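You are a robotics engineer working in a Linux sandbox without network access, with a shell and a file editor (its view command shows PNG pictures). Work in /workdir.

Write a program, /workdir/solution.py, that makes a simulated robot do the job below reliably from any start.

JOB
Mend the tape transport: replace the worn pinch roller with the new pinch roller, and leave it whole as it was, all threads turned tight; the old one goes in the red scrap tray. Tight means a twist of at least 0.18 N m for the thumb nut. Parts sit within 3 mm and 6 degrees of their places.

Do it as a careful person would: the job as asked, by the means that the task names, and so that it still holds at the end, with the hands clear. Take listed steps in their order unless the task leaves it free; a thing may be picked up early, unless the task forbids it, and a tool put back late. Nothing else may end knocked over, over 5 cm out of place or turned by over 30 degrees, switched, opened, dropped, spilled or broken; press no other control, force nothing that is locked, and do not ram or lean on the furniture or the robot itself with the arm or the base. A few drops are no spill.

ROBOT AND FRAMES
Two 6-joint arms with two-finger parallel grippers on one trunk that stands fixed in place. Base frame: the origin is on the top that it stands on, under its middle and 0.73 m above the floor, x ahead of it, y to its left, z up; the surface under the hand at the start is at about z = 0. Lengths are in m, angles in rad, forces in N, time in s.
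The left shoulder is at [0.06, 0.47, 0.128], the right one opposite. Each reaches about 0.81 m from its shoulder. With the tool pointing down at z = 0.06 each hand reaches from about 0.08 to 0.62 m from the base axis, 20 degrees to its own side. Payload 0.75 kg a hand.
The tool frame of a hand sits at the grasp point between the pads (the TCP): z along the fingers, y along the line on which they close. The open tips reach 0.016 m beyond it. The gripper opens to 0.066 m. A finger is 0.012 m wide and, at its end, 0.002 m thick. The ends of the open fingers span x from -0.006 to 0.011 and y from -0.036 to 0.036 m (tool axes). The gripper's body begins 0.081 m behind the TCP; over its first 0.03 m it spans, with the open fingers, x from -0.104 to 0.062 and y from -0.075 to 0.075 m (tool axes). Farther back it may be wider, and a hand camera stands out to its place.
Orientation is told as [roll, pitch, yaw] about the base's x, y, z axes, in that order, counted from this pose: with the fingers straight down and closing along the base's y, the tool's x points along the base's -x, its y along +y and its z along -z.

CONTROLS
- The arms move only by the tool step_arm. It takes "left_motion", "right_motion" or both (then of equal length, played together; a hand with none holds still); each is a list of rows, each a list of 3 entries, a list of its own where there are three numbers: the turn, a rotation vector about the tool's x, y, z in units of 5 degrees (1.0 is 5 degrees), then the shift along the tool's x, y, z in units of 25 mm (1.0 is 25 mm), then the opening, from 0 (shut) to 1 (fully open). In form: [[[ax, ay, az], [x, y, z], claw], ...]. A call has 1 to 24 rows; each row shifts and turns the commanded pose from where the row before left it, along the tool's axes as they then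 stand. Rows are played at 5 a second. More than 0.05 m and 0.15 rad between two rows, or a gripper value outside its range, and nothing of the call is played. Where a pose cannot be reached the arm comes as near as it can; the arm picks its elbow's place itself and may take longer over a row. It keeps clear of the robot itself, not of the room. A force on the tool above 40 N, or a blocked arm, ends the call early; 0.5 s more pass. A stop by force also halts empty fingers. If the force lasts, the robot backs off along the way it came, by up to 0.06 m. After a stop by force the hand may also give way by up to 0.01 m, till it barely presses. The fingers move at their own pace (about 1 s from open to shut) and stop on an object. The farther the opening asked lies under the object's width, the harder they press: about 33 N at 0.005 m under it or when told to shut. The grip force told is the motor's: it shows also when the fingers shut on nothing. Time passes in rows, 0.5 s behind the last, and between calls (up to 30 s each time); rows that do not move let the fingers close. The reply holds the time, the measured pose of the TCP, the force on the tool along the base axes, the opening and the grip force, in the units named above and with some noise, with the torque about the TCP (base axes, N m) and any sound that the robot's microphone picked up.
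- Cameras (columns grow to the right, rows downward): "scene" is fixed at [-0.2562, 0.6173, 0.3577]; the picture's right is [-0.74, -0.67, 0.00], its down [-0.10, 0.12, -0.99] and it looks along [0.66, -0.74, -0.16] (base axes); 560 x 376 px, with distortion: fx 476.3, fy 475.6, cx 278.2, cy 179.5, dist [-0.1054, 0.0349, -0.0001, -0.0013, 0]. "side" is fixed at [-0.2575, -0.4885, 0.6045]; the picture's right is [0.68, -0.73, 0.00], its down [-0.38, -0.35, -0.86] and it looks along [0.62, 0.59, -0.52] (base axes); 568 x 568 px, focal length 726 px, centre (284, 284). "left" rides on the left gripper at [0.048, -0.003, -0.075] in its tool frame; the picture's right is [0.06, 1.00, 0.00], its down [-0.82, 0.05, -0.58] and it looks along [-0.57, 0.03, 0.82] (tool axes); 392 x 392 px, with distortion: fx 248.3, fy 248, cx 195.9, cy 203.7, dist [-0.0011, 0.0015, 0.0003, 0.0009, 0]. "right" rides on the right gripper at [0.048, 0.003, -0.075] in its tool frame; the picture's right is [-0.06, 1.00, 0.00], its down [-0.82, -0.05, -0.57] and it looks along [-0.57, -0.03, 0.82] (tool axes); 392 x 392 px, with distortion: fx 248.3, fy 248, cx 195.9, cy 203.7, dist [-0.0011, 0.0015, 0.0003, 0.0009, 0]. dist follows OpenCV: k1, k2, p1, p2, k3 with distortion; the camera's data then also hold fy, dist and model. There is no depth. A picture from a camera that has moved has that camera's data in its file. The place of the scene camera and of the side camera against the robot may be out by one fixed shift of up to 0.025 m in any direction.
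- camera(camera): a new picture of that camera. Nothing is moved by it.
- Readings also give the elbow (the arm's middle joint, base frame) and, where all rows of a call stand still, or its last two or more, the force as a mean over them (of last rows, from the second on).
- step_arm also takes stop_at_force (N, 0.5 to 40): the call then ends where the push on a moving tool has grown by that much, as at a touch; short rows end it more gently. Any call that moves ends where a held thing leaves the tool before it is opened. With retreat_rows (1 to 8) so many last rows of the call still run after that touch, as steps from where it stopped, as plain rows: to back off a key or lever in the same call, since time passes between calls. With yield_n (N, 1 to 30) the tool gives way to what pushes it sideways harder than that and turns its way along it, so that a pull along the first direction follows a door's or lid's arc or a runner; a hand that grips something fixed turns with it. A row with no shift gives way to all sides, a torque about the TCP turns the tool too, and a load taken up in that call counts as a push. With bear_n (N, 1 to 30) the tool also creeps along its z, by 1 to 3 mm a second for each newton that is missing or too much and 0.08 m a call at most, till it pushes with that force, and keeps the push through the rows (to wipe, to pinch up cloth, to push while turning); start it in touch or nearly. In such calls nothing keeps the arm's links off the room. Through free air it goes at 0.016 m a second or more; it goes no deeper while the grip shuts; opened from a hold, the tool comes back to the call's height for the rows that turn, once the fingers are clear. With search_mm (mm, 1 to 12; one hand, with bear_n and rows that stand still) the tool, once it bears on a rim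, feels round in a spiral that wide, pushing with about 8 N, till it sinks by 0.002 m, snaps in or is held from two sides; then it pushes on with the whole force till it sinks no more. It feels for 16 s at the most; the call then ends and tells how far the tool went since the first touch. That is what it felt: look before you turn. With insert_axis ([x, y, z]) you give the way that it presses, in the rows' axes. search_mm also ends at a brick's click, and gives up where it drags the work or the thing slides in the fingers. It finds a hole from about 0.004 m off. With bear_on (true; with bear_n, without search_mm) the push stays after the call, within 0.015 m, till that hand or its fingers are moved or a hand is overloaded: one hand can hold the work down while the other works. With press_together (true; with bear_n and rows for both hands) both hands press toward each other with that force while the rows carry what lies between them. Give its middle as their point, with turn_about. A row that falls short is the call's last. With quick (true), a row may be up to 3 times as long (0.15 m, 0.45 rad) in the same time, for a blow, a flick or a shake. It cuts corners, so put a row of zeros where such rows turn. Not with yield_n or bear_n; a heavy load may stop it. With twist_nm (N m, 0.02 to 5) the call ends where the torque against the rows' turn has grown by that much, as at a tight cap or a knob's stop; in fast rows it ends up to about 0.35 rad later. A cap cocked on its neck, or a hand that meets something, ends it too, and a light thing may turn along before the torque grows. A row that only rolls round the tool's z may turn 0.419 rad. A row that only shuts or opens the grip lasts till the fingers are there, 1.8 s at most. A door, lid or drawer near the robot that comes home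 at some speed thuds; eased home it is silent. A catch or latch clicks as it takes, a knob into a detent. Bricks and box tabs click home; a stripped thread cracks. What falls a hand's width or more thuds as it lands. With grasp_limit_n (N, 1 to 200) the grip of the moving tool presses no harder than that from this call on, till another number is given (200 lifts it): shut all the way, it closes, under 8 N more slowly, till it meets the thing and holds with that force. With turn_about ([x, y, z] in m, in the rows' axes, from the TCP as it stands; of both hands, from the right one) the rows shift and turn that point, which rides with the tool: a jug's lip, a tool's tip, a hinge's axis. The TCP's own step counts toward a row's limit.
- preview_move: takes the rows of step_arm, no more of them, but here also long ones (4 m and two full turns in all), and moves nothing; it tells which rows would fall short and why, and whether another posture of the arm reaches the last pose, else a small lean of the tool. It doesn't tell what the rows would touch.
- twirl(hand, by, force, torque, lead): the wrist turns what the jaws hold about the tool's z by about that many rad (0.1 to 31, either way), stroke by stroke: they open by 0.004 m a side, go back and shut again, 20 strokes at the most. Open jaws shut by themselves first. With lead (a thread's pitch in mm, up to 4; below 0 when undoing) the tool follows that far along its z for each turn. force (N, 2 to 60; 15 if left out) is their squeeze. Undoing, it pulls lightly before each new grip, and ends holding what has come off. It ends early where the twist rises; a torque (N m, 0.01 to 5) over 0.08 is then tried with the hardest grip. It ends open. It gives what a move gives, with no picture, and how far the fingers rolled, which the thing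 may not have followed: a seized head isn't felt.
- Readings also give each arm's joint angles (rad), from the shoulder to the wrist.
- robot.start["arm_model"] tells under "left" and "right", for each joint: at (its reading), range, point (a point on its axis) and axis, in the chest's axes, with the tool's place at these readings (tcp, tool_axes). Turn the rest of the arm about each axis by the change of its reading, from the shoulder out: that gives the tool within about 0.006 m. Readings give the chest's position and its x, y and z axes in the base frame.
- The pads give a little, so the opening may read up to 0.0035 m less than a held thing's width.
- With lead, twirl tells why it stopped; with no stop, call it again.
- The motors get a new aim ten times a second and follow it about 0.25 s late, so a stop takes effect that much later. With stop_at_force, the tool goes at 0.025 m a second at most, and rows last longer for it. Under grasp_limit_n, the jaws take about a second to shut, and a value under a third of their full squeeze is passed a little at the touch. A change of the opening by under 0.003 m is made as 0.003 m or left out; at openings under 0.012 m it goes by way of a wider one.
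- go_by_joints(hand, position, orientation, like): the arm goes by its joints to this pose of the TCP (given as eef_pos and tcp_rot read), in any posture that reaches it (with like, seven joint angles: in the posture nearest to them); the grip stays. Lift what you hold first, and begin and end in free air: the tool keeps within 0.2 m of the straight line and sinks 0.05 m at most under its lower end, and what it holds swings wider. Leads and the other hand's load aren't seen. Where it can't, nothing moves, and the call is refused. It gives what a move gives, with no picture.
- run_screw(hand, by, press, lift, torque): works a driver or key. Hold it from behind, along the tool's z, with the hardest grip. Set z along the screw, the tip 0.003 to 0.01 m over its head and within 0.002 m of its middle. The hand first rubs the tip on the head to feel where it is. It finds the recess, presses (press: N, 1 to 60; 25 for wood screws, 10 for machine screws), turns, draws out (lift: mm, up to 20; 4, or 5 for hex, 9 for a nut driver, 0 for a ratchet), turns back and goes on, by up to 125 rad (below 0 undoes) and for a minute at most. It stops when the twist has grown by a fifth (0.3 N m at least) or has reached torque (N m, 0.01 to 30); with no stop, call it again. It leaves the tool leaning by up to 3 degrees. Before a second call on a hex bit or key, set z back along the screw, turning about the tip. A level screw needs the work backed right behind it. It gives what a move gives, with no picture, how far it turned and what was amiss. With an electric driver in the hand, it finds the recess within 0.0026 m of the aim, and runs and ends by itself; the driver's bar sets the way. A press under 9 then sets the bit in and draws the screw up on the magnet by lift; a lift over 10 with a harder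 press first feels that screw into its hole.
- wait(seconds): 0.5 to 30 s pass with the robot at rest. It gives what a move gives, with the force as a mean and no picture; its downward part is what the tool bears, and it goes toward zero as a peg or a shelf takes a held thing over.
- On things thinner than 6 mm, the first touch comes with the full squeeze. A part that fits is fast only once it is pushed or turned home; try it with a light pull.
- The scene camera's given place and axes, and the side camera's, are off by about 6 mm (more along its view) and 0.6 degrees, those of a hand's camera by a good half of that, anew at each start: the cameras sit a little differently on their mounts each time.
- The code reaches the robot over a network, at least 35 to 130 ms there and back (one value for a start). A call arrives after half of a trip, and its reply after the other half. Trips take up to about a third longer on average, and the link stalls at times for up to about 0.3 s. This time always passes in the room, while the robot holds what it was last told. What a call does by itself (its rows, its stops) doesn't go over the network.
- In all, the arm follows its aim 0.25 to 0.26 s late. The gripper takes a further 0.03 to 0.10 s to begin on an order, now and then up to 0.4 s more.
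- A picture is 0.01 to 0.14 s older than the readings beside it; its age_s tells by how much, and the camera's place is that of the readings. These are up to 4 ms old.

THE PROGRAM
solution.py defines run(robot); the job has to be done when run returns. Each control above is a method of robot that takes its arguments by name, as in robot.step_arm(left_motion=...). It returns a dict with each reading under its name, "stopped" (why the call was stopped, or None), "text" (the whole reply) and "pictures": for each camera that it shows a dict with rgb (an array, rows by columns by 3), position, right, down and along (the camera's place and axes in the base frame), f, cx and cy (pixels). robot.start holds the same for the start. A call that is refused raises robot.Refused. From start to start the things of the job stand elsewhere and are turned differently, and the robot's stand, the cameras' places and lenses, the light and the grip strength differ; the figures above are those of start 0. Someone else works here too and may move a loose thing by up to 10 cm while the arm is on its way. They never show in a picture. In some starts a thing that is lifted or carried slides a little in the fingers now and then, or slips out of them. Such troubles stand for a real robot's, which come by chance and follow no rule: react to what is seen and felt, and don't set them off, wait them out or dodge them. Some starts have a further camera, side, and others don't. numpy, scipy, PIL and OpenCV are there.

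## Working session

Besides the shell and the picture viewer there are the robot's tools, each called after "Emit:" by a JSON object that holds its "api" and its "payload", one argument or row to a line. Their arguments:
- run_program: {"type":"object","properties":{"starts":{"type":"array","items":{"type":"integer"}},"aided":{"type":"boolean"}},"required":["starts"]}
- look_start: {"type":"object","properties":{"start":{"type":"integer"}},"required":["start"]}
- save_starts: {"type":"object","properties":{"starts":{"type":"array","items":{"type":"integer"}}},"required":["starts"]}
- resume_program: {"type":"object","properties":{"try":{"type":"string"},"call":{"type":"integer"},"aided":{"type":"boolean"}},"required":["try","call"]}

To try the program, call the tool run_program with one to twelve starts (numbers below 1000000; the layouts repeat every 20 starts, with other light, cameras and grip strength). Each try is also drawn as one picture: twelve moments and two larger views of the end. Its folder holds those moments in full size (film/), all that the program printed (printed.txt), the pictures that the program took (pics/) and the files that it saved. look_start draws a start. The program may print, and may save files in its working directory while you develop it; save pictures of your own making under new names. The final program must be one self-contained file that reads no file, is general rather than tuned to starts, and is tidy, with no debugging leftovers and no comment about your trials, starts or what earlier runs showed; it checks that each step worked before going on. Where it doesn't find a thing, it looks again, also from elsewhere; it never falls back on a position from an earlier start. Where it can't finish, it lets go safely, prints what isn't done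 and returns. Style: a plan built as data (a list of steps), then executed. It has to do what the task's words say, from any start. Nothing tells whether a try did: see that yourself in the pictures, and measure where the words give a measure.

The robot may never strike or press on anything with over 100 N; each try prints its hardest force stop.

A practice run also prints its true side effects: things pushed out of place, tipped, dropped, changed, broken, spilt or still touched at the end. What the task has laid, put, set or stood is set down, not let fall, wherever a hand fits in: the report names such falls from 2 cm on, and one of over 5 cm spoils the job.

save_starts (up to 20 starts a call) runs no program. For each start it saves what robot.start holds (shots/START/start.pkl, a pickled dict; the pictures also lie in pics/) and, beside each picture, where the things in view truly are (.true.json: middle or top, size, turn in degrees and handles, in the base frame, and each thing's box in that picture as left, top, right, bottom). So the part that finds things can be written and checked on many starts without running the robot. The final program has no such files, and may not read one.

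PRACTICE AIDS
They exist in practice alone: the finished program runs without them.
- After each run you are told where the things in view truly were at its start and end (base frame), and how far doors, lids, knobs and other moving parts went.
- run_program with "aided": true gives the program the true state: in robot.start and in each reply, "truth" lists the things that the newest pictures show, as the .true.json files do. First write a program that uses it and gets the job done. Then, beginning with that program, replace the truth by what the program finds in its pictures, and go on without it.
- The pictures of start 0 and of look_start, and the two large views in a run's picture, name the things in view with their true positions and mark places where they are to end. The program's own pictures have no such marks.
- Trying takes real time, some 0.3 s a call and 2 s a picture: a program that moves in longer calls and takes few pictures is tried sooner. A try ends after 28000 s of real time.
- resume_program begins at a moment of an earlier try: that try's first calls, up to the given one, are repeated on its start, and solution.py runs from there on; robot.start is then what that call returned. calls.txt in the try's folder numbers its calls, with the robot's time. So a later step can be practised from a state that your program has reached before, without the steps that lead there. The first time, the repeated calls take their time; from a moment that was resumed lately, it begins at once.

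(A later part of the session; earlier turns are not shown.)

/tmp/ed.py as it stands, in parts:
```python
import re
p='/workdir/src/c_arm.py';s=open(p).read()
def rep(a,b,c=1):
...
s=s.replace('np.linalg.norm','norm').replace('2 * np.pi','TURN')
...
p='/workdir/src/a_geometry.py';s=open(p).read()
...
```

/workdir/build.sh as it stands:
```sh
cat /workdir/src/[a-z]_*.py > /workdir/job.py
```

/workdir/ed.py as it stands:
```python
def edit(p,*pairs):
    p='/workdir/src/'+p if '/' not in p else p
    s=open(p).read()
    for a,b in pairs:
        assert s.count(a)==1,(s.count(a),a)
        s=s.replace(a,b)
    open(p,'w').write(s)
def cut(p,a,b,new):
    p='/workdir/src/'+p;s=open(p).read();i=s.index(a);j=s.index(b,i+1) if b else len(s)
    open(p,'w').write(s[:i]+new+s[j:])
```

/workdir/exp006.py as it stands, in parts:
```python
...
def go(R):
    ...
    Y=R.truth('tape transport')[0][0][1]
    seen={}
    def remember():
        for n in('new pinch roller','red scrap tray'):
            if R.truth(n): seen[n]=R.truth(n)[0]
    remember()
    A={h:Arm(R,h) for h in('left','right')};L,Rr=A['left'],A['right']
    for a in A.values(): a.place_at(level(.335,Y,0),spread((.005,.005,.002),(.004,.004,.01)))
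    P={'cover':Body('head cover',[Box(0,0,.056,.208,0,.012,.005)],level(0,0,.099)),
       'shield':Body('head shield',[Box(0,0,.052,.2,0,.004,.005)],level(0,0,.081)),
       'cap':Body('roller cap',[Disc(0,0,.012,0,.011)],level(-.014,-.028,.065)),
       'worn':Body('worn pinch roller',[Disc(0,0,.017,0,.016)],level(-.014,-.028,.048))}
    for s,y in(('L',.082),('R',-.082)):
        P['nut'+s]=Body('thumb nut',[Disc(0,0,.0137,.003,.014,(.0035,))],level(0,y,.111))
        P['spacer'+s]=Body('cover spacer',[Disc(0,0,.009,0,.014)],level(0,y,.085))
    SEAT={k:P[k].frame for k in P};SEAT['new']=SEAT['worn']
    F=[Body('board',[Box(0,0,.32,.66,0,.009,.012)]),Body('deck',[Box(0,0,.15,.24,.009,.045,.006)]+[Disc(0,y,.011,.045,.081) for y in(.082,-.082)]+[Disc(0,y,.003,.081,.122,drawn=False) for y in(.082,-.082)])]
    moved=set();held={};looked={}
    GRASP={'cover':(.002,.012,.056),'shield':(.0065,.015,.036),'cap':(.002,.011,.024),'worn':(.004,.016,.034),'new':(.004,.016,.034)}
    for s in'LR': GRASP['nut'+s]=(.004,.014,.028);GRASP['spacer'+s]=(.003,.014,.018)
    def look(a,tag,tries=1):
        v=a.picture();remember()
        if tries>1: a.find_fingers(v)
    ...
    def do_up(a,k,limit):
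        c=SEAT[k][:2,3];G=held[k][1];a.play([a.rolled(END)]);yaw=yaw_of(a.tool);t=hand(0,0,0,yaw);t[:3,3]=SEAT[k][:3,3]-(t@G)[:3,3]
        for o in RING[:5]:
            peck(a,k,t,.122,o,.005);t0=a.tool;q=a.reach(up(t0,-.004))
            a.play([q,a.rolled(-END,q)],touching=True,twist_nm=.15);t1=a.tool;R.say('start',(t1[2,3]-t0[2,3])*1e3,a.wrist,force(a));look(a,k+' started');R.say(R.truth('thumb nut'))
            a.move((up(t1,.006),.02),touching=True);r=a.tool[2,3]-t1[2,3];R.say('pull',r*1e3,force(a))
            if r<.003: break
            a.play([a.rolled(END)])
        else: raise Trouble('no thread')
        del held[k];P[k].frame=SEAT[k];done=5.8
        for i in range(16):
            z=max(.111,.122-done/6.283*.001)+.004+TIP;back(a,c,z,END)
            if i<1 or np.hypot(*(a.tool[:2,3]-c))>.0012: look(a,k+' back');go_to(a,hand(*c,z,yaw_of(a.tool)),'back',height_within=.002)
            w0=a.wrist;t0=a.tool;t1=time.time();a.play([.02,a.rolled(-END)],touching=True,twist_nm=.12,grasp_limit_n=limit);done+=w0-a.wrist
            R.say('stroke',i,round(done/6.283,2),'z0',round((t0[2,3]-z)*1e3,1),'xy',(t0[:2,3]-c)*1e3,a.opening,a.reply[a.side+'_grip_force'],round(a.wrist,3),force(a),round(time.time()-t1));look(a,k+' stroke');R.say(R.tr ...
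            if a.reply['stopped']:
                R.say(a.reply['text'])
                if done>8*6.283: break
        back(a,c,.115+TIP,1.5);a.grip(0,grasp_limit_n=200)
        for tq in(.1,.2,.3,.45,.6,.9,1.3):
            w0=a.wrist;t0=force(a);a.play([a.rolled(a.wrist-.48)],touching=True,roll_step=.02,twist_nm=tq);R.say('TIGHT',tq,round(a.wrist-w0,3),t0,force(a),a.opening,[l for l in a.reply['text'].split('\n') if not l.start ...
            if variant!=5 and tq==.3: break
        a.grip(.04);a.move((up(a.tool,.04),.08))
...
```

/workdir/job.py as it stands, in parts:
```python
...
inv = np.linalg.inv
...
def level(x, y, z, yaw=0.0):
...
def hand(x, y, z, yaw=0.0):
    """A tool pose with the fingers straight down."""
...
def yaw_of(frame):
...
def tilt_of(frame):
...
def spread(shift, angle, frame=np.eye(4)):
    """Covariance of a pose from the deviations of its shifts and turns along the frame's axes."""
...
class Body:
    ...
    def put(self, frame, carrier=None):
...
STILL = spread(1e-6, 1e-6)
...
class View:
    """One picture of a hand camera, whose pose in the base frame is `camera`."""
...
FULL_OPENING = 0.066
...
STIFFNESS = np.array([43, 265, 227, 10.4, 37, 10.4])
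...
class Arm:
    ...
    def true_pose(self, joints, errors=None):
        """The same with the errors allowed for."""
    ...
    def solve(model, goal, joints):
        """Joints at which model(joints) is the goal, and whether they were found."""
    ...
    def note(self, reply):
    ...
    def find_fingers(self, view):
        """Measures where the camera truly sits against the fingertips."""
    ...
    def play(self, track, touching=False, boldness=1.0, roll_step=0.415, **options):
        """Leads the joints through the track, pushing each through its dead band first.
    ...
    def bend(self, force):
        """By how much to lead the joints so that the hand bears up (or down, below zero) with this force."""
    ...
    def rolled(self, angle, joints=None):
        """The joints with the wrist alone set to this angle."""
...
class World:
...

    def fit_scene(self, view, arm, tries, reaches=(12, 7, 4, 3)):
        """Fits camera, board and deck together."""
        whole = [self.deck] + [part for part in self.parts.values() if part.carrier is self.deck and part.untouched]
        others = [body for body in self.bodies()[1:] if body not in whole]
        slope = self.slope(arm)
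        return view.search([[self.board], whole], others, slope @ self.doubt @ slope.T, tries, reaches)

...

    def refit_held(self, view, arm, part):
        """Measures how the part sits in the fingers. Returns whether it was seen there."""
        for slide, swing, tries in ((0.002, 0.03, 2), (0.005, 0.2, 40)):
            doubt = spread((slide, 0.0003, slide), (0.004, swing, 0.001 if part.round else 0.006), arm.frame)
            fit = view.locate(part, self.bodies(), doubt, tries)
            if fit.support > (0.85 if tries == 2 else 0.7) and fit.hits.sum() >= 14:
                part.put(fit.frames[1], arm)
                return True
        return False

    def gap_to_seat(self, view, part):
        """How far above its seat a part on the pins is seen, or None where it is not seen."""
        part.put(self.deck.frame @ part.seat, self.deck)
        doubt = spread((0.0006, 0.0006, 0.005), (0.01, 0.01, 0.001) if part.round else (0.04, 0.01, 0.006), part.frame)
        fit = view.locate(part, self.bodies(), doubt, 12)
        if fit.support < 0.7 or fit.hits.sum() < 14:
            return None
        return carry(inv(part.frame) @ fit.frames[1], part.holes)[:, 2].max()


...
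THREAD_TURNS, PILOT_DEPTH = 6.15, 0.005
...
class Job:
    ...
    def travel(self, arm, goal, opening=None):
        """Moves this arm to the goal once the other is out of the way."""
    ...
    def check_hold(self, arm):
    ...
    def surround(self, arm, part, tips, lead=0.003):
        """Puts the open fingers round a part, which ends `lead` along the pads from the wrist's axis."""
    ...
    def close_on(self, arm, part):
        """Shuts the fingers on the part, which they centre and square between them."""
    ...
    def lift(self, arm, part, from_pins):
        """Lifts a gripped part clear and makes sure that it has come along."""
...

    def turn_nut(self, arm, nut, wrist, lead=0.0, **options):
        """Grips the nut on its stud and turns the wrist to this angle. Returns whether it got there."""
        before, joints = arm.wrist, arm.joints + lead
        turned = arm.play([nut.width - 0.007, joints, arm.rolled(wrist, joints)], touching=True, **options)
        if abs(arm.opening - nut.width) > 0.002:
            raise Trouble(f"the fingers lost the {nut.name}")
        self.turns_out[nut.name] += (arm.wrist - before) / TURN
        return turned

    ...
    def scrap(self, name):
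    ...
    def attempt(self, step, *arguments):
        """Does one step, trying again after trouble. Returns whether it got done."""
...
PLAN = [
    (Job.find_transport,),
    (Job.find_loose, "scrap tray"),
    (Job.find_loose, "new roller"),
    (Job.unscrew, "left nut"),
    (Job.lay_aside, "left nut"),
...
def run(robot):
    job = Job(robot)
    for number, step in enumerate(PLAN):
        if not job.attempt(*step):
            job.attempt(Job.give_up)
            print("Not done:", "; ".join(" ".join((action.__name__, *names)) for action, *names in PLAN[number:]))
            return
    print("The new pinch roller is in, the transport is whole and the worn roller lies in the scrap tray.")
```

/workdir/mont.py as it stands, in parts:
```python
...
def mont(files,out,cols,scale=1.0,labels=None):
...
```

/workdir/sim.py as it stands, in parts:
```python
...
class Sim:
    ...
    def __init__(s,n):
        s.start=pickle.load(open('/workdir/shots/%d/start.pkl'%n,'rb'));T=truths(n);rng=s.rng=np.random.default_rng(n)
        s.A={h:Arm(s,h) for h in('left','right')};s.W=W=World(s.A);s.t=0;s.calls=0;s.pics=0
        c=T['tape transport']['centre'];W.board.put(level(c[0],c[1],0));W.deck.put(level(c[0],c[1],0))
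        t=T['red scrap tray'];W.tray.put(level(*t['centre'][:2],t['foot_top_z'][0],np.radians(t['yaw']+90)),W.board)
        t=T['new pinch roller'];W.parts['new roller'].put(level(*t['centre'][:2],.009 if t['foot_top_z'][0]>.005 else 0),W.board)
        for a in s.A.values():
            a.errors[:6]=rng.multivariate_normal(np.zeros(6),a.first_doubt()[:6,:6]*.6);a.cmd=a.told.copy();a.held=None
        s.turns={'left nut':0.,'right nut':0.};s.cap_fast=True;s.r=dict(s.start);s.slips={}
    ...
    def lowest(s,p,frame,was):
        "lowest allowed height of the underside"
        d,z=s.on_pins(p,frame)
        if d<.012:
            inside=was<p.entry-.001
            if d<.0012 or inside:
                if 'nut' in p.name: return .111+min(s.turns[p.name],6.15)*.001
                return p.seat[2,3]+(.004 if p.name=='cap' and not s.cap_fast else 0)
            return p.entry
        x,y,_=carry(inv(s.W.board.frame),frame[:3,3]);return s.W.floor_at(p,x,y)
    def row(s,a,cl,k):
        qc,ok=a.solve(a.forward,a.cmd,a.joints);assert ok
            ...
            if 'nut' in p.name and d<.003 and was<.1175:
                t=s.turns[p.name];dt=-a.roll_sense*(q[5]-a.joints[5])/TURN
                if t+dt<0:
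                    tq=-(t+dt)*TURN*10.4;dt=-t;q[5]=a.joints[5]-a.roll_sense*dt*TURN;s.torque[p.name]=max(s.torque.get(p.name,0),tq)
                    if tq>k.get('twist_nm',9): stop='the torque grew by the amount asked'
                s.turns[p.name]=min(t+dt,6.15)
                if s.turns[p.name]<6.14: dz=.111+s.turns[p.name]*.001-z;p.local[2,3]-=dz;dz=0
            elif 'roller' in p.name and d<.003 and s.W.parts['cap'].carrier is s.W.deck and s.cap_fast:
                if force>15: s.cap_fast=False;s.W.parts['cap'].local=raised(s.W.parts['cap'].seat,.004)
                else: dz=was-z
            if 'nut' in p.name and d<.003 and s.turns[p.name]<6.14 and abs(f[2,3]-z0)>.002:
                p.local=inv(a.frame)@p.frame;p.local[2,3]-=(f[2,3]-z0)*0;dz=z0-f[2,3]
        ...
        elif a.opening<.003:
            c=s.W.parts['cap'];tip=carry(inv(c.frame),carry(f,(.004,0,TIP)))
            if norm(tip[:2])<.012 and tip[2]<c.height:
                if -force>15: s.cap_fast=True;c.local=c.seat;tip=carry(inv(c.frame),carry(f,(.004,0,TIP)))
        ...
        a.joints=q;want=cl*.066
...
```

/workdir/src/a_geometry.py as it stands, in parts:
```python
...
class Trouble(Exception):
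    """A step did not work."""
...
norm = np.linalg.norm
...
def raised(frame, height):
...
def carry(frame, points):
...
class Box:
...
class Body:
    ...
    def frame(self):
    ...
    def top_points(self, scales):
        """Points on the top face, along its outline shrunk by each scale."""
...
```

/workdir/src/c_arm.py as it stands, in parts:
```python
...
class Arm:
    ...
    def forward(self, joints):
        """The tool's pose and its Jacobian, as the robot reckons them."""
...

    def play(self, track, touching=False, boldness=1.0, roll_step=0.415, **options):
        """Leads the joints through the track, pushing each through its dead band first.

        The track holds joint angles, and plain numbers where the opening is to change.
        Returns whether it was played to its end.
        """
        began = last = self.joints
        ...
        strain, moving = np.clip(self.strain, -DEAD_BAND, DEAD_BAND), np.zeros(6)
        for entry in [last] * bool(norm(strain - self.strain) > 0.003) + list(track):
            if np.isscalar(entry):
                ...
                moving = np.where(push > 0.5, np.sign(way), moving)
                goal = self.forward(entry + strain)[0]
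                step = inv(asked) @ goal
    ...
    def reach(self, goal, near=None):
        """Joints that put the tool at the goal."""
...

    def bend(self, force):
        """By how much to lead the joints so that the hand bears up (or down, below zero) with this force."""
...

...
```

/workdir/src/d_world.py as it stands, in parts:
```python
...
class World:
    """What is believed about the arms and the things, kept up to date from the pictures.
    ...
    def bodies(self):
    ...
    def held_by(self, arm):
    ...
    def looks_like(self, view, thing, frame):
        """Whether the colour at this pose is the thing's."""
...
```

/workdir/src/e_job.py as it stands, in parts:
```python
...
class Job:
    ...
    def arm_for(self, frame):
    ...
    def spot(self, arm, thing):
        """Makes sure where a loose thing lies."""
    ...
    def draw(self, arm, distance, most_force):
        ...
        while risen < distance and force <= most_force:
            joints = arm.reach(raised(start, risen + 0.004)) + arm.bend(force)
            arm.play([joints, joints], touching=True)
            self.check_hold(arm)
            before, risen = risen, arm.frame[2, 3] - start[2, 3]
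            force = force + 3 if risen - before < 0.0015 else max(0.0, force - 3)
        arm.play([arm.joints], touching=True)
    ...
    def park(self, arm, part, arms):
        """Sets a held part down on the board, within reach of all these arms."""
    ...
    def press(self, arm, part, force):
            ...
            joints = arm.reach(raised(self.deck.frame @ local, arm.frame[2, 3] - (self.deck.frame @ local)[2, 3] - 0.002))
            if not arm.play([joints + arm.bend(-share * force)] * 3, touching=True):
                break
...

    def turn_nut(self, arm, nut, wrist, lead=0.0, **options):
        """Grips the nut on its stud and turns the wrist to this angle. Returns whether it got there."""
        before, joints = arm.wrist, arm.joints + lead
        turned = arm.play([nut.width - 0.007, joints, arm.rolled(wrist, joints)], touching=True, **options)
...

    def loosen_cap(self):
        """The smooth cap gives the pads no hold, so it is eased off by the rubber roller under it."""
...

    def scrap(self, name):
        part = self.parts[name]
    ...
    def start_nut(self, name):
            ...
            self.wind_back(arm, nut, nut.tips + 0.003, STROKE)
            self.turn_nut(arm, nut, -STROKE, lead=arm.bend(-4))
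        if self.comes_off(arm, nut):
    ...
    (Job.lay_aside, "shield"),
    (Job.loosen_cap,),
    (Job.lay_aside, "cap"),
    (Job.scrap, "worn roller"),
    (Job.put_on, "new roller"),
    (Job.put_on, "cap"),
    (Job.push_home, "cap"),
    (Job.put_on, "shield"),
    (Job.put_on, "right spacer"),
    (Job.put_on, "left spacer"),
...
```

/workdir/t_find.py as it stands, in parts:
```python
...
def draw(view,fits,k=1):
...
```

View /workdir/v/a.png

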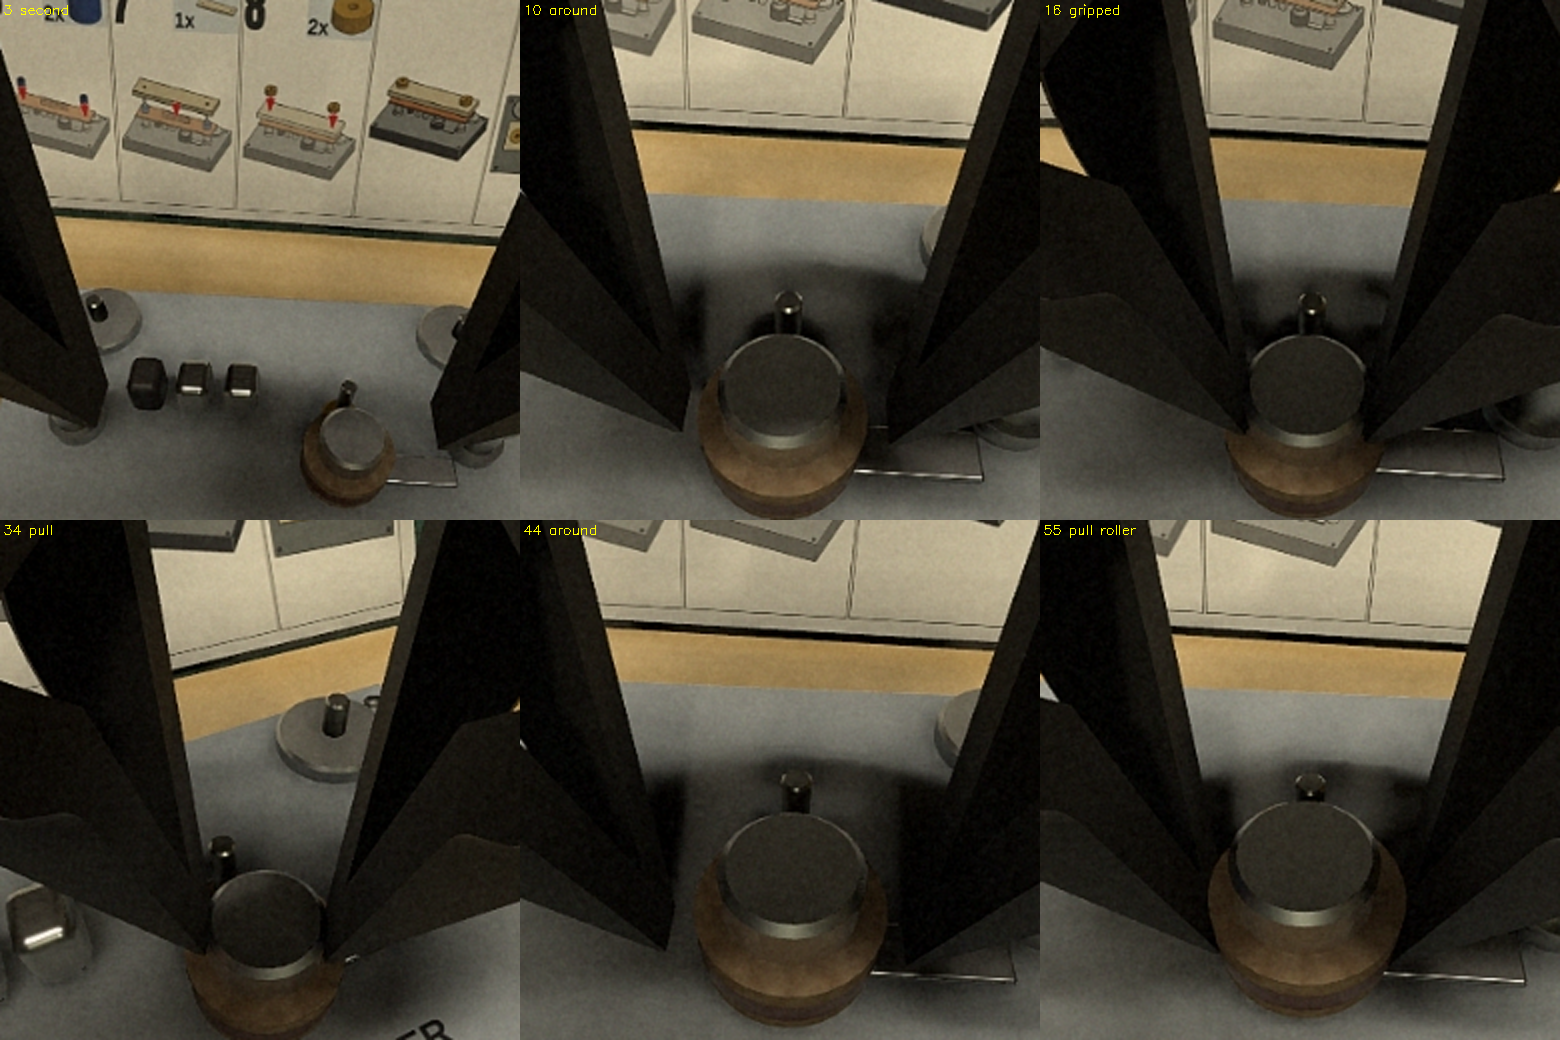

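```bash
cd /workdir; grep -n "def loaded" -A12 core.py; export OMP_NUM_THREADS=1; cat > /tmp/dbg.py <<'EOF'
import sys; sys.path.insert(0,'/workdir')
from sim import *
import __main__; __main__.Sim=Sim
from t_find import draw,mont
S,J=pickle.load(open('/tmp/sim0_13.pkl','rb'))
ims=[];old=World.accept
def acc(self,view,thing,fits):
    r=old(self,view,thing,fits)
    if thing is self.tray: print(r,[(round(f.support,2),f.hits.sum()) for f in fits]);ims.append(draw(view,fits[:1]))
    return r
World.accept=acc
try: J.scrap('worn roller')
except Trouble as e: print(e)
mont(ims,'v/a.png',3)
EOF
python3 /tmp/dbg.py
```

```text
511:    def loaded(self, force, rows=3):
512-        """A track that makes the hand bear straight up (or down, below zero) with this force."""
513-        bend = self.true_pose(self.joints)[1][2] * force / STIFFNESS * (0, 1, 1, 0, 0, 0)
514-        return [self.joints + bend * (i + 1) / rows for i in range(rows)]
515-
516-    def rolled(self, angle, joints=None):
517-        """The joints with the wrist alone set to this angle, counted anticlockwise from above."""
518-        return np.r_[(self.joints if joints is None else joints)[:5], -self.roll_sense * angle]
519-
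520-    @property
521-    def wrist(self):
522-        return -self.roll_sense * self.joints[5]
523-
   sim t=351 took worn roller [ 3.1  0.  19.5]
   sim t=364 left worn roller fall 0.0 mm off pin 129.8 [0.207 0.    0.009]
   sim t=378 took worn roller [ 2.9  0.  19.8]
True [(np.float64(1.0), np.int64(42))]
False [(np.float64(0.0), np.int64(0))]
False [(np.float64(0.0), np.int64(0))]
the scrap tray is not where it was
```

View /workdir/v/a.png

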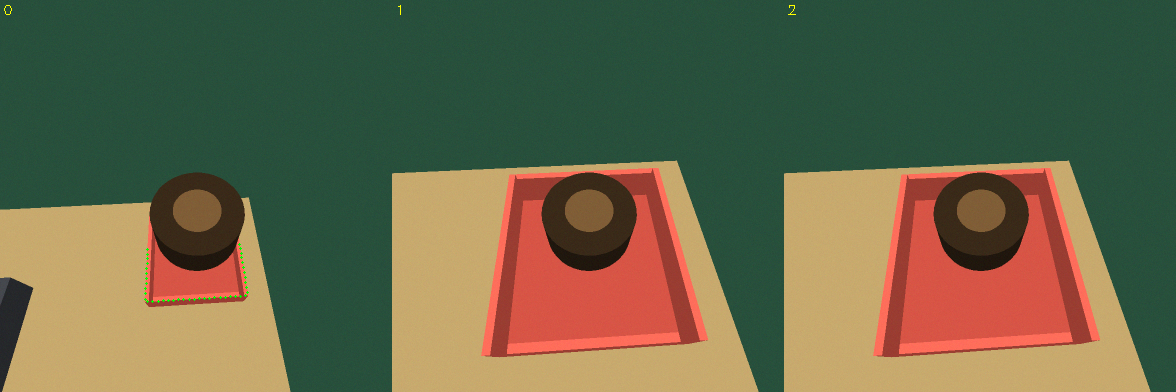

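```bash
cd /workdir; python3 -c "
from ed import *
edit('d_world.py',('''Box(side * 0.04, 0, 0.003, 0.083, 0, 0.022, drawn=False)''','Box(side * 0.039, 0, 0.003, 0.081, 0, 0.021, drawn=False)'),('Box(0, side * 0.04, 0.083, 0.003, 0, 0.022, drawn=False)','Box(0, side * 0.039, 0.081, 0.003, 0, 0.021, drawn=False)'))
edit('e_job.py',('''            place = point[:2] - 0.2 * height * np.array([np.cos(yaw), np.sin(yaw)])
''','''            ahead = -0.01 if self.world.held_by(arm) else 0.2 * height
            place = point[:2] - ahead * np.array([np.cos(yaw), np.sin(yaw)])
'''))
"; sh build.sh; export OMP_NUM_THREADS=1 OPENBLAS_NUM_THREADS=1; timeout 550 python3 sim.py 0 | tail -n +32
```

```text
   sim t=352 took worn roller [ 3.1  0.  19.4]
   sim t=365 left worn roller fall 0.0 mm off pin 129.8 [0.207 0.    0.009]
   sim t=379 took worn roller [ 2.8  0.  19.8]
scrap worn roller: the scrap tray is not where it was
scrap worn roller: the scrap tray is not where it was
scrap worn roller: the scrap tray is not where it was
scrap worn roller: the scrap tray is not where it was
scrap worn roller: the scrap tray is not where it was
13 scrap worn roller False t 74 calls 54 pics 23 cpu 5
417.54999999999046 244 83 {'left nut': np.float64(6.15), 'right nut': np.float64(6.15)} {} True
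```

```bash
cd /workdir; export OMP_NUM_THREADS=1; sed -i 's/ims.append(draw(view,fits\[:1\]))/view.rgb=view.rgb.copy();view.rgb[~view.free]\/\/=3;ims.append(draw(view,fits[:1]))/' /tmp/dbg.py; python3 /tmp/dbg.py
```

```text
   sim t=352 took worn roller [ 3.1  0.  19.4]
   sim t=365 left worn roller fall 0.0 mm off pin 129.8 [0.207 0.    0.009]
   sim t=379 took worn roller [ 2.8  0.  19.8]
True [(np.float64(0.99), np.int64(83))]
False [(np.float64(0.97), np.int64(63))]
False [(np.float64(0.97), np.int64(63))]
the scrap tray is not where it was
```

View /workdir/v/a.png

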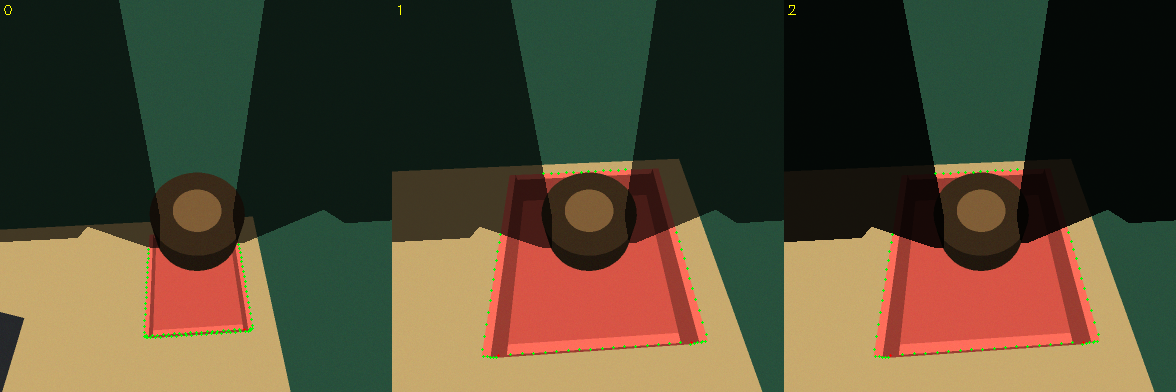

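```bash
cd /workdir; python3 -c "
from ed import *
cut('d_world.py','    def looks_like','        if board is not None','''    def looks_like(self, view, thing, frame):
        \"\"\"Whether the colour at this pose is the thing's.\"\"\"
        points = carry(self.board.frame, self.board.top_points((0.3, 0.5, 0.7, 0.9)))
        board = view.colour(points[norm(points - frame[:3, 3], axis=1) > 1.2 * thing.radius], self.bodies()[1:])
        colour = view.colour(carry(frame, thing.top_points((0.7, 0.85))), [body for body in self.bodies() if body is not thing])
''')
"; sh build.sh; export OMP_NUM_THREADS=1 OPENBLAS_NUM_THREADS=1; timeout 550 python3 sim.py 0 | tail -n +32
```

```text
   sim t=352 took worn roller [ 3.1  0.  19.4]
   sim t=365 left worn roller fall 0.0 mm off pin 129.8 [0.207 0.    0.009]
   sim t=379 took worn roller [ 2.8  0.  19.8]
   sim t=393 left worn roller fall -0.0 mm off pin 261.1 [ 0.431 -0.175  0.013]
13 scrap worn roller True t 51 calls 34 pics 12 cpu 2
   sim t=401 took new roller [ 2.9  0.  19.7]
   sim t=413 left new roller fall 0.0 mm off pin 129.9 [0.207 0.    0.009]
   sim t=428 took new roller [ 2.9  0.  19.9]
   sim t=444 left new roller fall 0.0 mm off pin 0.2 [0.321 0.062 0.048]
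14 put_on new roller True t 51 calls 36 pics 14 cpu 3
   sim t=454 took cap [ 3.   0.  19.3]
   sim t=469 left cap fall -0.0 mm off pin 0.1 [0.321 0.062 0.065]
15 put_on cap True t 25 calls 19 pics 8 cpu 1
   sim t=479 COLLISION left cap -0.0024
   sim t=479 COLLISION left new roller -0.0077
   sim t=479 COLLISION left cap -0.0024
   sim t=479 COLLISION left new roller -0.0077
   sim t=479 COLLISION left cap -0.0024
   sim t=479 COLLISION left new roller -0.0077
   sim t=480 COLLISION left board -0.0027
   sim t=480 COLLISION left tape transport -0.0168
   sim t=480 COLLISION left new roller -0.0035
   sim t=480 COLLISION left board -0.0027
   sim t=480 COLLISION left tape transport -0.0168
   sim t=480 COLLISION left new roller -0.0035
   sim t=481 COLLISION left board -0.0027
   sim t=481 COLLISION left tape transport -0.0168
   sim t=481 COLLISION left new roller -0.0035
   sim t=481 COLLISION left tape transport -0.0156
   sim t=481 COLLISION left new roller -0.0056
   sim t=482 COLLISION left tape transport -0.0168
   sim t=482 COLLISION left new roller -0.0021
   sim t=482 COLLISION left tape transport -0.0149
   sim t=482 COLLISION left new roller -0.0047
   sim t=482 COLLISION left tape transport -0.0049
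   sim t=482 COLLISION left cap -0.0036
   sim t=482 COLLISION left new roller -0.0046
16 push_home cap True t 12 calls 11 pics 3 cpu 1
   sim t=493 took shield [ 2.9  0.  23.3]
   sim t=510 left shield fall 0.0 mm off pin 0.4 [0.335 0.09  0.081]
17 put_on shield True t 29 calls 19 pics 8 cpu 2
   sim t=521 took right spacer [ 3.   0.  19.8]
   sim t=537 left right spacer fall -0.0 mm off pin 0.2 [0.335 0.008 0.085]
18 put_on right spacer True t 27 calls 19 pics 8 cpu 2
   sim t=548 took left spacer [ 3.   0.  19.5]
   sim t=563 left left spacer fall 0.0 mm off pin 0.1 [0.335 0.172 0.085]
19 put_on left spacer True t 26 calls 19 pics 8 cpu 1
   sim t=573 took cover [ 1.9  0.  19.9]
   sim t=589 left cover fall 0.0 mm off pin 0.1 [0.335 0.09  0.099]
20 put_on cover True t 26 calls 20 pics 8 cpu 2
   sim t=601 took right nut [ 2.9  0.  19.8]
   sim t=615 left right nut fall -0.0 mm off pin 0.2 [0.335 0.008 0.117]
   sim t=617 took right nut [-0.1  0.  16.6]
21 start_nut right nut True t 42 calls 24 pics 9 cpu 2
   sim t=700 left right nut fall 0.0 mm off pin 0.3 [0.335 0.008 0.111]
22 tighten right nut True t 69 calls 23 pics 6 cpu 2
   sim t=713 took left nut [ 2.9  0.  19.7]
   sim t=727 left left nut fall 0.0 mm off pin 0.2 [0.335 0.172 0.117]
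   sim t=730 took left nut [ 0.1  0.  16.4]
23 start_nut left nut True t 43 calls 26 pics 9 cpu 2
   sim t=813 left left nut fall 0.0 mm off pin 1.0 [0.335 0.173 0.111]
24 tighten left nut True t 69 calls 23 pics 6 cpu 2
25 clear_hands True t 4 calls 1 pics 0 cpu 0
819.0500000000372 464 159 {'left nut': np.float64(0.0), 'right nut': np.float64(0.0)} {'right nut': np.float64(0.5087812509902014), 'left nut': np.float64(0.4913261465033574)} True
```

```bash
cd /workdir; cat > harness.py <<'EOF'
"""development wrapper round job.py: logs calls, fits and truth; pickles the state at each step"""
import sys,os,pickle,shutil,time,traceback,copy,glob
sys.path.insert(0,'/workdir')
import numpy as np, job
from job import *
np.set_printoptions(precision=1,suppress=True,linewidth=220)
TRUE={'cover':'head cover','shield':'head shield','cap':'roller cap','worn roller':'worn pinch roller','new roller':'new pinch roller','left nut':'thumb nut','right nut':'thumb nut','left spacer':'cover spacer','right spacer':'cover spacer','scrap tray':'red scrap tray','tape transport':'tape transport'}
class Log:
    def __init__(s,robot,first=0,out='log.txt'):
        s.robot=robot;s.start=robot.start;s.Refused=robot.Refused;s.out=open(out,'w');s.f=open('log.pkl','wb') if out=='log.txt' else None
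        s.n=first;s.t=robot.start.get('t',0);s.T=robot.start.get('truth',[]);s.dump('start',{},robot.start);s.depth=0;s.last=robot.start
    def dump(s,*e):
        if s.f: pickle.dump(e,s.f);s.f.flush()
    def __getattr__(s,n):
        if n.startswith('__'): raise AttributeError(n)
        def f(**k):
            r=getattr(s.robot,n)(**k);s.n+=1;s.t=r.get('t',s.t);s.T=r.get('truth',s.T);s.dump(n,k,r)
            if n!='camera': s.last=r
            odd=[l for l in r.get('text','').split('\n') if 'heard' in l or 'stopped' in l or 'short' in l]
            if odd: s.say('!!',*odd)
            return r
        return f
    def say(s,*a): print('c%d t%.0f %s'%(s.n,s.t,' '*s.depth),*a,file=s.out,flush=True)
    def truth(s,body):
        c=[t for t in s.T if t['name']==TRUE.get(body.name) and 'centre' in t]
        if not c: return '-'
        t=min(c,key=lambda t:norm(np.array(t['centre'])-body.frame[:3,3]))
        return '(%d %d foot %d yaw %d tilt %d)'%(*np.round(np.array(t['centre'][:2])*1e3),round(t['foot_top_z'][0]*1e3),t['yaw'],t['tilt'])
L=None;J=None;VIEWS=[]
def short(x):
    if isinstance(x,(Body,)): return x.name
    if isinstance(x,Arm): return x.side[0].upper()
    if isinstance(x,(float,np.floating)): return '%.4g'%x
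    if isinstance(x,(str,int,bool,np.bool_)) or x is None: return str(x)
    return '.'
def trace(cls,name,after=None,enter=True):
    old=getattr(cls,name)
    def f(self,*a,**k):
        if enter: L.say(name,*map(short,a))
        L.depth+=1
        try: r=old(self,*a,**k)
        except Trouble as e:
            if not getattr(e,'told',0): L.say('TROUBLE',e);e.told=1
            raise
        finally: L.depth-=1
        if after: after(self,r,*a,**k)
        return r
    f.__name__=name;setattr(cls,name,f)
def mm(f): return f[:3,3]*1e3
def install():
    for n in 'surround close_on take set_down let_go park bring enter press spot seek recover lift check_seated comes_off'.split():
        if hasattr(Job,n): trace(Job,n)
    def scene(self,fit,view,arm,tries,*a): self._fit=fit;self._tries=tries
    trace(World,'fit_scene',scene,False)
    def look(self,view,arm):
        f=self._fit;del self._fit;rel=inv(self.board.frame)@self.deck.frame
        L.say('look',arm.side[0],'sup %.2f b%d d%d/%d'%(f.support,f.hits[f.owners==1].sum(),f.hits[f.owners==2].sum(),(f.owners==2).sum()),'WIDE'*(self._tries>1),'PUZZLING'*view.puzzling,'tool',mm(inv(self.deck.frame)@arm.frame),'w%.2f'%arm.wrist,'deck',mm(rel)[:2],'%.1f'%np.degrees(yaw_of(rel)),L.truth(self.deck))
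    trace(World,'look',look,False)
    def loc(self,fit,body,*a,**k): L.fit=fit
    trace(View,'locate',loc,False)
    def held(self,r,view,arm,part):
        L.say('held',part.name,r,'sup %.2f/%d'%(L.fit.support,len(L.fit.hits)),'local',mm(part.local),'tilt %.1f'%np.degrees(tilt_of(part.local)),'at',mm(inv(self.deck.frame)@part.frame),'%.1f'%np.degrees(tilt_of(inv(self.deck.frame)@part.frame)),'open %.1f'%(arm.opening*1e3),L.truth(part))
    trace(World,'refit_held',held,False)
    def acc(self,r,view,thing,fits):
        L.say('accept',thing.name,r,[(round(float(f.support),2),int(f.hits.sum())) for f in sorted(fits,key=lambda f:-f.merit)[:3]],mm(thing.frame),L.truth(thing))
    trace(World,'accept',acc,False)
    trace(World,'gap_to_seat',lambda self,r,view,part:L.say('gap',part.name,r if r is None else round(r*1e3,1),'sup %.2f/%d'%(L.fit.support,len(L.fit.hits)),L.truth(part)),False)
    trace(Job,'turn_nut',lambda self,r,arm,nut,*a,**k:L.say('turned',r,'out %.3f'%self.turns_out[nut.name],'w %.3f'%arm.wrist,'strain Nm %.2f'%(arm.strain[5]*10.4),'tz',L.last[arm.side+'_torque'][2],'open %.1f'%(arm.opening*1e3)),False)
    trace(Arm,'twist',lambda arm,r,lead:L.say('twist %.3f'%lead,'w %.3f'%arm.wrist,'strain Nm %.2f'%(arm.strain[5]*10.4),'tz',L.last[arm.side+'_torque'][2]),False)
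    trace(Arm,'grip',lambda arm,r,o:L.say('gripped %.1f'%(arm.opening*1e3),'force',L.last[arm.side+'_grip_force']),False)
    def played(arm,r,track,touching=False,**k):
        if touching: L.say('touch',r,'tool',mm(inv(J.deck.frame)@arm.frame),'Fz %.0f'%(np.linalg.solve(arm.true_pose(arm.joints)[1].T,arm.strain*STIFFNESS)[2]))
    trace(Arm,'play',played,False)
def save(i):
    for a in J.arms.values(): a.robot=None
    pickle.dump((L.n,J),open('state_%02d.pkl'%i,'wb'))
    for a in J.arms.values(): a.robot=L
def bare(robot):
    "the state at call 199 of 006_start0"
    robot.start={**pickle.load(open('/workdir/shots/0/start.pkl','rb')),**{k:v for k,v in robot.start.items() if k!='pictures'}}
    now=robot.start;robot.start=pickle.load(open('/workdir/shots/0/start.pkl','rb'));J=Job(robot);W=J.world
    for a in J.arms.values():
        v=View(robot.start['pictures'][a.side]);a.find_fingers(v);a.note(now);a.claw=min(1,a.opening/.066)
    W.board.put(level(.335,.09,0));W.deck.put(level(.332,.092,0,.035))
    W.doubt[W.FIXED,W.FIXED]=np.kron(np.ones((2,2)),spread((.004,.004,.001),(.002,.002,.01)))+block_diag(STILL,spread((.002,.002,1e-4),(1e-3,1e-3,.02)))
    for n,(x,y,yaw) in {'left nut':(.202,.38,0),'right nut':(.204,.324,0),'left spacer':(.202,.269,0),'right spacer':(.205,.215,0),'cover':(.342,.376,np.pi/2),'shield':(.343,.285,np.pi/2),'new roller':(.246,-.205,0)}.items():
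        W.parts[n].put(level(x,y,.009,yaw),W.board);W.parts[n].untouched=False
    W.tray.put(level(.43,-.175,.009),W.board);J.resting={'right'};J.turns_out={k:THREAD_TURNS for k in J.turns_out}
    return J
def main(robot,state=None,first=0,last=99,experiment=None,call=0):
    global L,J
    shutil.copy(job.__file__,'job_used.py');L=Log(robot,call);install()
    try:
        if state is None: J=Job(L)
        elif state=='bare':
            J=bare(L)
            for a in J.arms.values():
                J.travel(a,hand(.27,.7*a.pivots[0,1]*.6,.24),FULL_OPENING) if a.side=='left' else None
            J.look(J.arms['left']);J.travel(J.arms['left'],J.deck.frame@hand(-.06,0,.19));J.look(J.arms['left'])
        else:
            L.n,J=pickle.load(open('/workdir/runs/%s/state_%02d.pkl'%(state,first),'rb'))
            for a in J.arms.values(): a.robot=L
        if experiment: experiment(J,L)
        for i,step in list(enumerate(PLAN))[first:last]:
            save(i);L.say('=== STEP',i,step[0].__name__,*step[1:])
            if not J.attempt(*step): print('FAILED at',i);return
        save(last if last<99 else len(PLAN));print('DONE')
    except Exception:
        L.say(traceback.format_exc());print(traceback.format_exc()[-400:])
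EOF
cat > solution.py <<'EOF'
import sys; sys.path.insert(0,'/workdir')
import harness
from job import *
def experiment(J,L):
    arm,cap=J.arms['left'],J.parts['cap']
    J.surround(arm,cap,0.0012,lead=0.004);J.close_on(arm,cap);z0=arm.frame[2,3];w=arm.wrist
    J.look(arm)
    try:
        for i,F in enumerate((4,8,11,14,16,18,20)):
            q=arm.joints+arm.bend(F)
            arm.play([q,arm.rolled(w+.6,q),arm.rolled(w,q)],touching=True,roll_step=.15)
            L.say('PULL',F,(arm.frame[2,3]-z0)*1e3);J.check_hold(arm);J.look(arm)
            if arm.frame[2,3]-z0>.009: break
        J.lift(arm,cap,True)
    except Trouble as e: L.say(e)
def run(robot):
    harness.main(robot,'bare',11,11,experiment,199)
EOF
```

```text
(no output)
```

Emit:
{"api": "resume_program", "payload": {
  "try": "006_start0",
  "call": 199,
  "aided": true
}}

```text
start 0: the program ran to its end; ended at 346 s after 30 calls; force stops 0; side effects: none; picture: runs/011_start0/film.png
truly, at the start (base frame, m): tape guide middle [0.335, 0.172, 0.063], turned -90.0 degrees; tape guide middle [0.335, 0.008, 0.063], turned -90.0 degrees; new pinch roller middle [0.246, -0.205, 0.017], turned -21.0 degrees; roller cap middle [0.321, 0.062, 0.07], turned -90.0 degrees; head shield middle [0.335, 0.09, 0.088], turned -90.0 degrees; cover spacer middle [0.335, 0.172, 0.092], turned -90.0 degrees; head cover middle [0.335, 0.09, 0.105], turned -90.0 degrees; thumb nut middle [0.335, 0.172, 0.118], turned -90.0 degrees; thumb nut middle [0.335, 0.008, 0.118], turned -90.0 degrees; worn pinch roller middle [0.321, 0.062, 0.056], turned -90.0 degrees; scrap top [0.43, -0.175, 0.013], turned -90.0 degrees; tape transport middle [0.335, 0.09, 0.066], turned -90.0 degrees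; tape transport work board middle [0.335, 0.09, 0.005], turned -90.0 degrees; red scrap tray middle [0.43, -0.175, 0.02], turned -90.0 degrees; tape transport leaflet middle [0.605, 0.09, 0.133], turned -90.0 degrees
truly, at the end (base frame, m): tape guide middle [0.328, 0.171, 0.063], turned -87.0 degrees; tape guide middle [0.335, 0.007, 0.063], turned -87.0 degrees; new pinch roller middle [0.246, -0.205, 0.017], turned -21.0 degrees; roller cap middle [0.319, 0.061, 0.07], turned -103.0 degrees; head shield middle [0.343, 0.285, 0.017], turned 1.0 degrees; cover spacer middle [0.202, 0.269, 0.016], turned -88.0 degrees; cover spacer middle [0.205, 0.215, 0.016], turned -89.0 degrees; head cover middle [0.342, 0.376, 0.015], turned 1.0 degrees; thumb nut middle [0.202, 0.38, 0.016], turned 135.0 degrees; thumb nut middle [0.204, 0.324, 0.016], turned 163.0 degrees; worn pinch roller middle [0.32, 0.06, 0.056], turned -87.0 degrees; scrap top [0.43, -0.175, 0.013], turned -90.0 degrees; tape transport middle [0.332, 0.089, 0.066], turned -87.0 degrees; tape transport work board middle [0.335, 0.09, 0.005], turned -90.0 degrees; red scrap tray middle [0.43, -0.175, 0.02], turned -90.0 degrees; tape transport leaflet middle [0.605, 0.09, 0.133], turned -90.0 degrees
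DONE
```

```bash
cd /workdir; cut -c1-220 runs/011_start0/log.txt
```

```text
c201 t316  look l sup 0.93 b33 d519/561 WIDE  tool [-59.6 104.4 247.6] w0.90 deck [-3.   0.8] 1.8 (332 92 foot 9 yaw -88 tilt 0)
c203 t319  look l sup 0.96 b25 d389/407   tool [-58.1  -0.9 190.8] w1.04 deck [-3.5  1. ] 1.8 (332 92 foot 9 yaw -88 tilt 0)
c203 t319  surround L cap 0.0012
c205 t321   look l sup 0.93 b10 d169/182   tool [-11.4 -28.5 100.1] w0.97 deck [-3.4  1. ] 1.8 (332 92 foot 9 yaw -88 tilt 0)
c209 t324   look l sup 0.97 b11 d130/135   tool [ -9.7 -23.6  82.7] w0.96 deck [-3.4  0.9] 1.7 (332 92 foot 9 yaw -88 tilt 0)
c215 t328   look l sup 0.96 b11 d131/137   tool [-10.5 -29.   80.3] w0.97 deck [-3.3  0.9] 1.7 (332 92 foot 9 yaw -88 tilt 0)
c220 t332  close_on L cap
c221 t333    touch True tool [-10.1 -28.1  81.9] Fz 1
c221 t333   gripped 23.0 force 33.0
c222 t333  look l sup 0.99 b6 d71/72   tool [-10.3 -27.8  81.8] w0.97 deck [-3.3  0.9] 1.7 (332 92 foot 9 yaw -88 tilt 0)
c222 t333  held cap True sup 0.90/30 local [ 3.7  0.1 17. ] tilt 0.4 at [-13.9 -27.8  64.7] 0.6 open 23.0 (319 64 foot 65 yaw -88 tilt 0)
c223 t336  touch True tool [ -8.5 -27.9  83.6] Fz 8
c223 t336  PULL 4 1.7209867380705708
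c224 t336  look l sup 0.99 b6 d76/77   tool [ -8.9 -27.7  83.2] w0.98 deck [-3.3  0.8] 1.6 (332 92 foot 9 yaw -88 tilt 0)
c224 t336  held cap True sup 0.90/29 local [ 5.1  0.2 18.6] tilt 0.4 at [-13.8 -27.8  64.6] 0.8 open 22.9 (319 64 foot 65 yaw -95 tilt 0)
c225 t339  touch True tool [ -6.6 -27.6  85.6] Fz 12
c225 t339  PULL 8 3.6979122595676843
c226 t339  look l sup 0.97 b6 d85/88   tool [ -6.9 -27.6  85. ] w0.98 deck [-3.3  0.8] 1.6 (332 92 foot 9 yaw -88 tilt 0)
c226 t339  held cap True sup 0.89/35 local [ 7.3  0.2 20.2] tilt 0.4 at [-13.9 -27.7  64.7] 1.0 open 22.7 (319 64 foot 65 yaw -102 tilt 0)
c227 t342  touch True tool [ -5.1 -28.9  87.7] Fz 15
c227 t342  PULL 11 5.850124784805094
c228 t342  look l sup 0.96 b6 d92/96   tool [ -5.4 -27.6  87.4] w0.97 deck [-3.3  0.5] 1.7 (332 91 foot 9 yaw -88 tilt 0)
c228 t342  held cap True sup 0.93/41 local [ 9.   0.3 22.7] tilt 0.5 at [-13.8 -27.9  64.5] 1.2 open 22.6 (319 62 foot 65 yaw -107 tilt 0)
c229 t346   !! stopped in row 10 (left hand): the held thing left the tool; the commanded pose is now the measured one
c229 t346  touch False tool [ -1.9 -33.2 107.7] Fz -0
c229 t346  PULL 14 25.801597439240986
c229 t346  the cap slipped out of the fingers
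```

```bash
cd /workdir; python3 - <<'EOF'
from ed import *
edit('c_arm.py',("def play(self, track, touching=False, boldness=1.0, roll_step=0.415, **options):","def play(self, track, touching=False, force=0.0, boldness=1.0, roll_step=0.415, **options):"),
('''        The track holds joint angles, and plain numbers where the opening is to change.
        Returns whether it was played to its end.
''','''        The track holds joint angles, and plain numbers where the opening is to change. With a force the
        hand also bears up (or down, below zero) on its way. Returns whether it was played to its end.
'''),
("goal = self.forward(entry + strain)[0]","goal = self.forward(entry + strain + bend)[0]"),
("        for entry in [last] * bool(","        bend = self.true_pose(self.joints)[1][2] * force / STIFFNESS * (0, 1, 1, 0, 0, 0)\n        for entry in [last] * bool("),
("[last] * bool(norm(strain - self.strain) > 0.003) + list(track)","[last] * bool(norm(strain - self.strain) > 0.003 and not force) + list(track)"))
cut('c_arm.py','    def bend','    def rolled','')
edit('e_job.py',('''            joints = arm.reach(raised(start, risen + 0.004)) + arm.bend(force)
            arm.play([joints, joints], touching=True)
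''','''            arm.play([arm.reach(raised(start, risen + 0.004))] * 2, touching=True, force=force)
'''),
("force = force + 3 if risen - before < 0.0015 else max(0.0, force - 3)","force += 2.5 * (risen - before < 0.0015)"),
("if not arm.play([joints + arm.bend(-share * force)] * 3, touching=True):","if not arm.play([joints] * 3, touching=True, force=-share * force):"),
("def turn_nut(self, arm, nut, wrist, lead=0.0, **options):","def turn_nut(self, arm, nut, wrist, **options):"),
("before, joints = arm.wrist, arm.joints + lead","before, joints = arm.wrist, arm.joints"),
("lead=arm.bend(-4))","force=-6)"),
('''    (Job.loosen_cap,),
    (Job.lay_aside, "cap"),
    (Job.scrap, "worn roller"),
''','''    (Job.pull_off, "worn roller", "cap"),
'''),
('''    (Job.push_home, "cap"),
''','''    (Job.push_home, "cap"),
    (Job.scrap, "worn roller"),
'''))
cut('e_job.py','    def loosen_cap','    def scrap','''    def pull_off(self, name, cap_name):
        """The smooth cap gives the pads too little hold, so it rides off on the rubber roller under it."""
        roller, cap = self.parts[name], self.parts[cap_name]
        arm = self.arm_for(self.deck.frame @ roller.seat)
        if roller.carrier is self.deck:
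            self.surround(arm, roller, roller.tips, lead=0.004)
            self.close_on(arm, roller)
            if not self.draw(arm, 0.010, 30):
                roller.carrier, roller.local = self.deck, roller.seat
                raise Trouble(f"the {cap_name} does not come loose")
            cap.carrier, cap.local, cap.untouched = roller, level(0, 0, roller.height), False
            self.lift(arm, roller, True)
        if roller.carrier is arm:
            self.park(arm, roller, {arm, self.arm_for(self.tray.frame)})
        cap.put(cap.frame, self.board)
        self.spot(arm, cap)

''')
EOF
sh build.sh; cat > solution.py <<'EOF'
import sys; sys.path.insert(0,'/workdir')
import harness
def run(robot):
    harness.main(robot,'bare',11,16,None,199)
EOF
export OMP_NUM_THREADS=1 OPENBLAS_NUM_THREADS=1; python3 - <<'EOF'
from ed import *
edit('/workdir/sim.py',("if force>15: s.cap_fast=False;s.W.parts['cap'].local=raised(s.W.parts['cap'].seat,.004)","if force>15: s.cap_fast=False;c=s.W.parts['cap'];c.carrier,c.local=p,level(0,0,p.height)"),
("x,y,_=carry(inv(s.W.board.frame),frame[:3,3]);return","x,y,_=carry(inv(s.W.board.frame),frame[:3,3])\n        return"),
("if norm(tip[:2])<.012 and tip[2]<c.height:","if norm(tip[:2])<.04 and tip[2]<c.height:"))
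EOF
timeout 550 python3 sim.py 0 | tail -n +24 | head -30
```

```text
   sim t=305 left shield fall -0.0 mm off pin 225.2 [0.35  0.375 0.009]
10 lay_aside shield True t 25 calls 16 pics 5 cpu 1
   sim t=315 took worn roller [ 4.   0.  19.6]
   sim t=330 left worn roller fall 0.0 mm off pin 129.4 [0.207 0.    0.009]
11 pull_off worn roller cap True t 29 calls 22 pics 7 cpu 2
   sim t=345 took new roller [ 2.8  0.  19.8]
   sim t=354 left new roller fall 0.0 mm off pin 174.6 [ 0.207 -0.07   0.009]
   sim t=368 took new roller [ 2.9  0.  19.8]
put_on new roller: the left arm cannot reach [ 0.21  -0.07   0.159]
put_on new roller: the left arm cannot reach [ 0.21 -0.07  0.18]
put_on new roller: the left arm cannot reach [ 0.21 -0.07  0.18]
put_on new roller: the left arm cannot reach [ 0.21 -0.07  0.18]
put_on new roller: the left arm cannot reach [ 0.21 -0.07  0.18]
12 put_on new roller False t 35 calls 26 pics 10 cpu 2
370.0499999999921 209 69 {'left nut': np.float64(6.15), 'right nut': np.float64(6.15)} {} True
```

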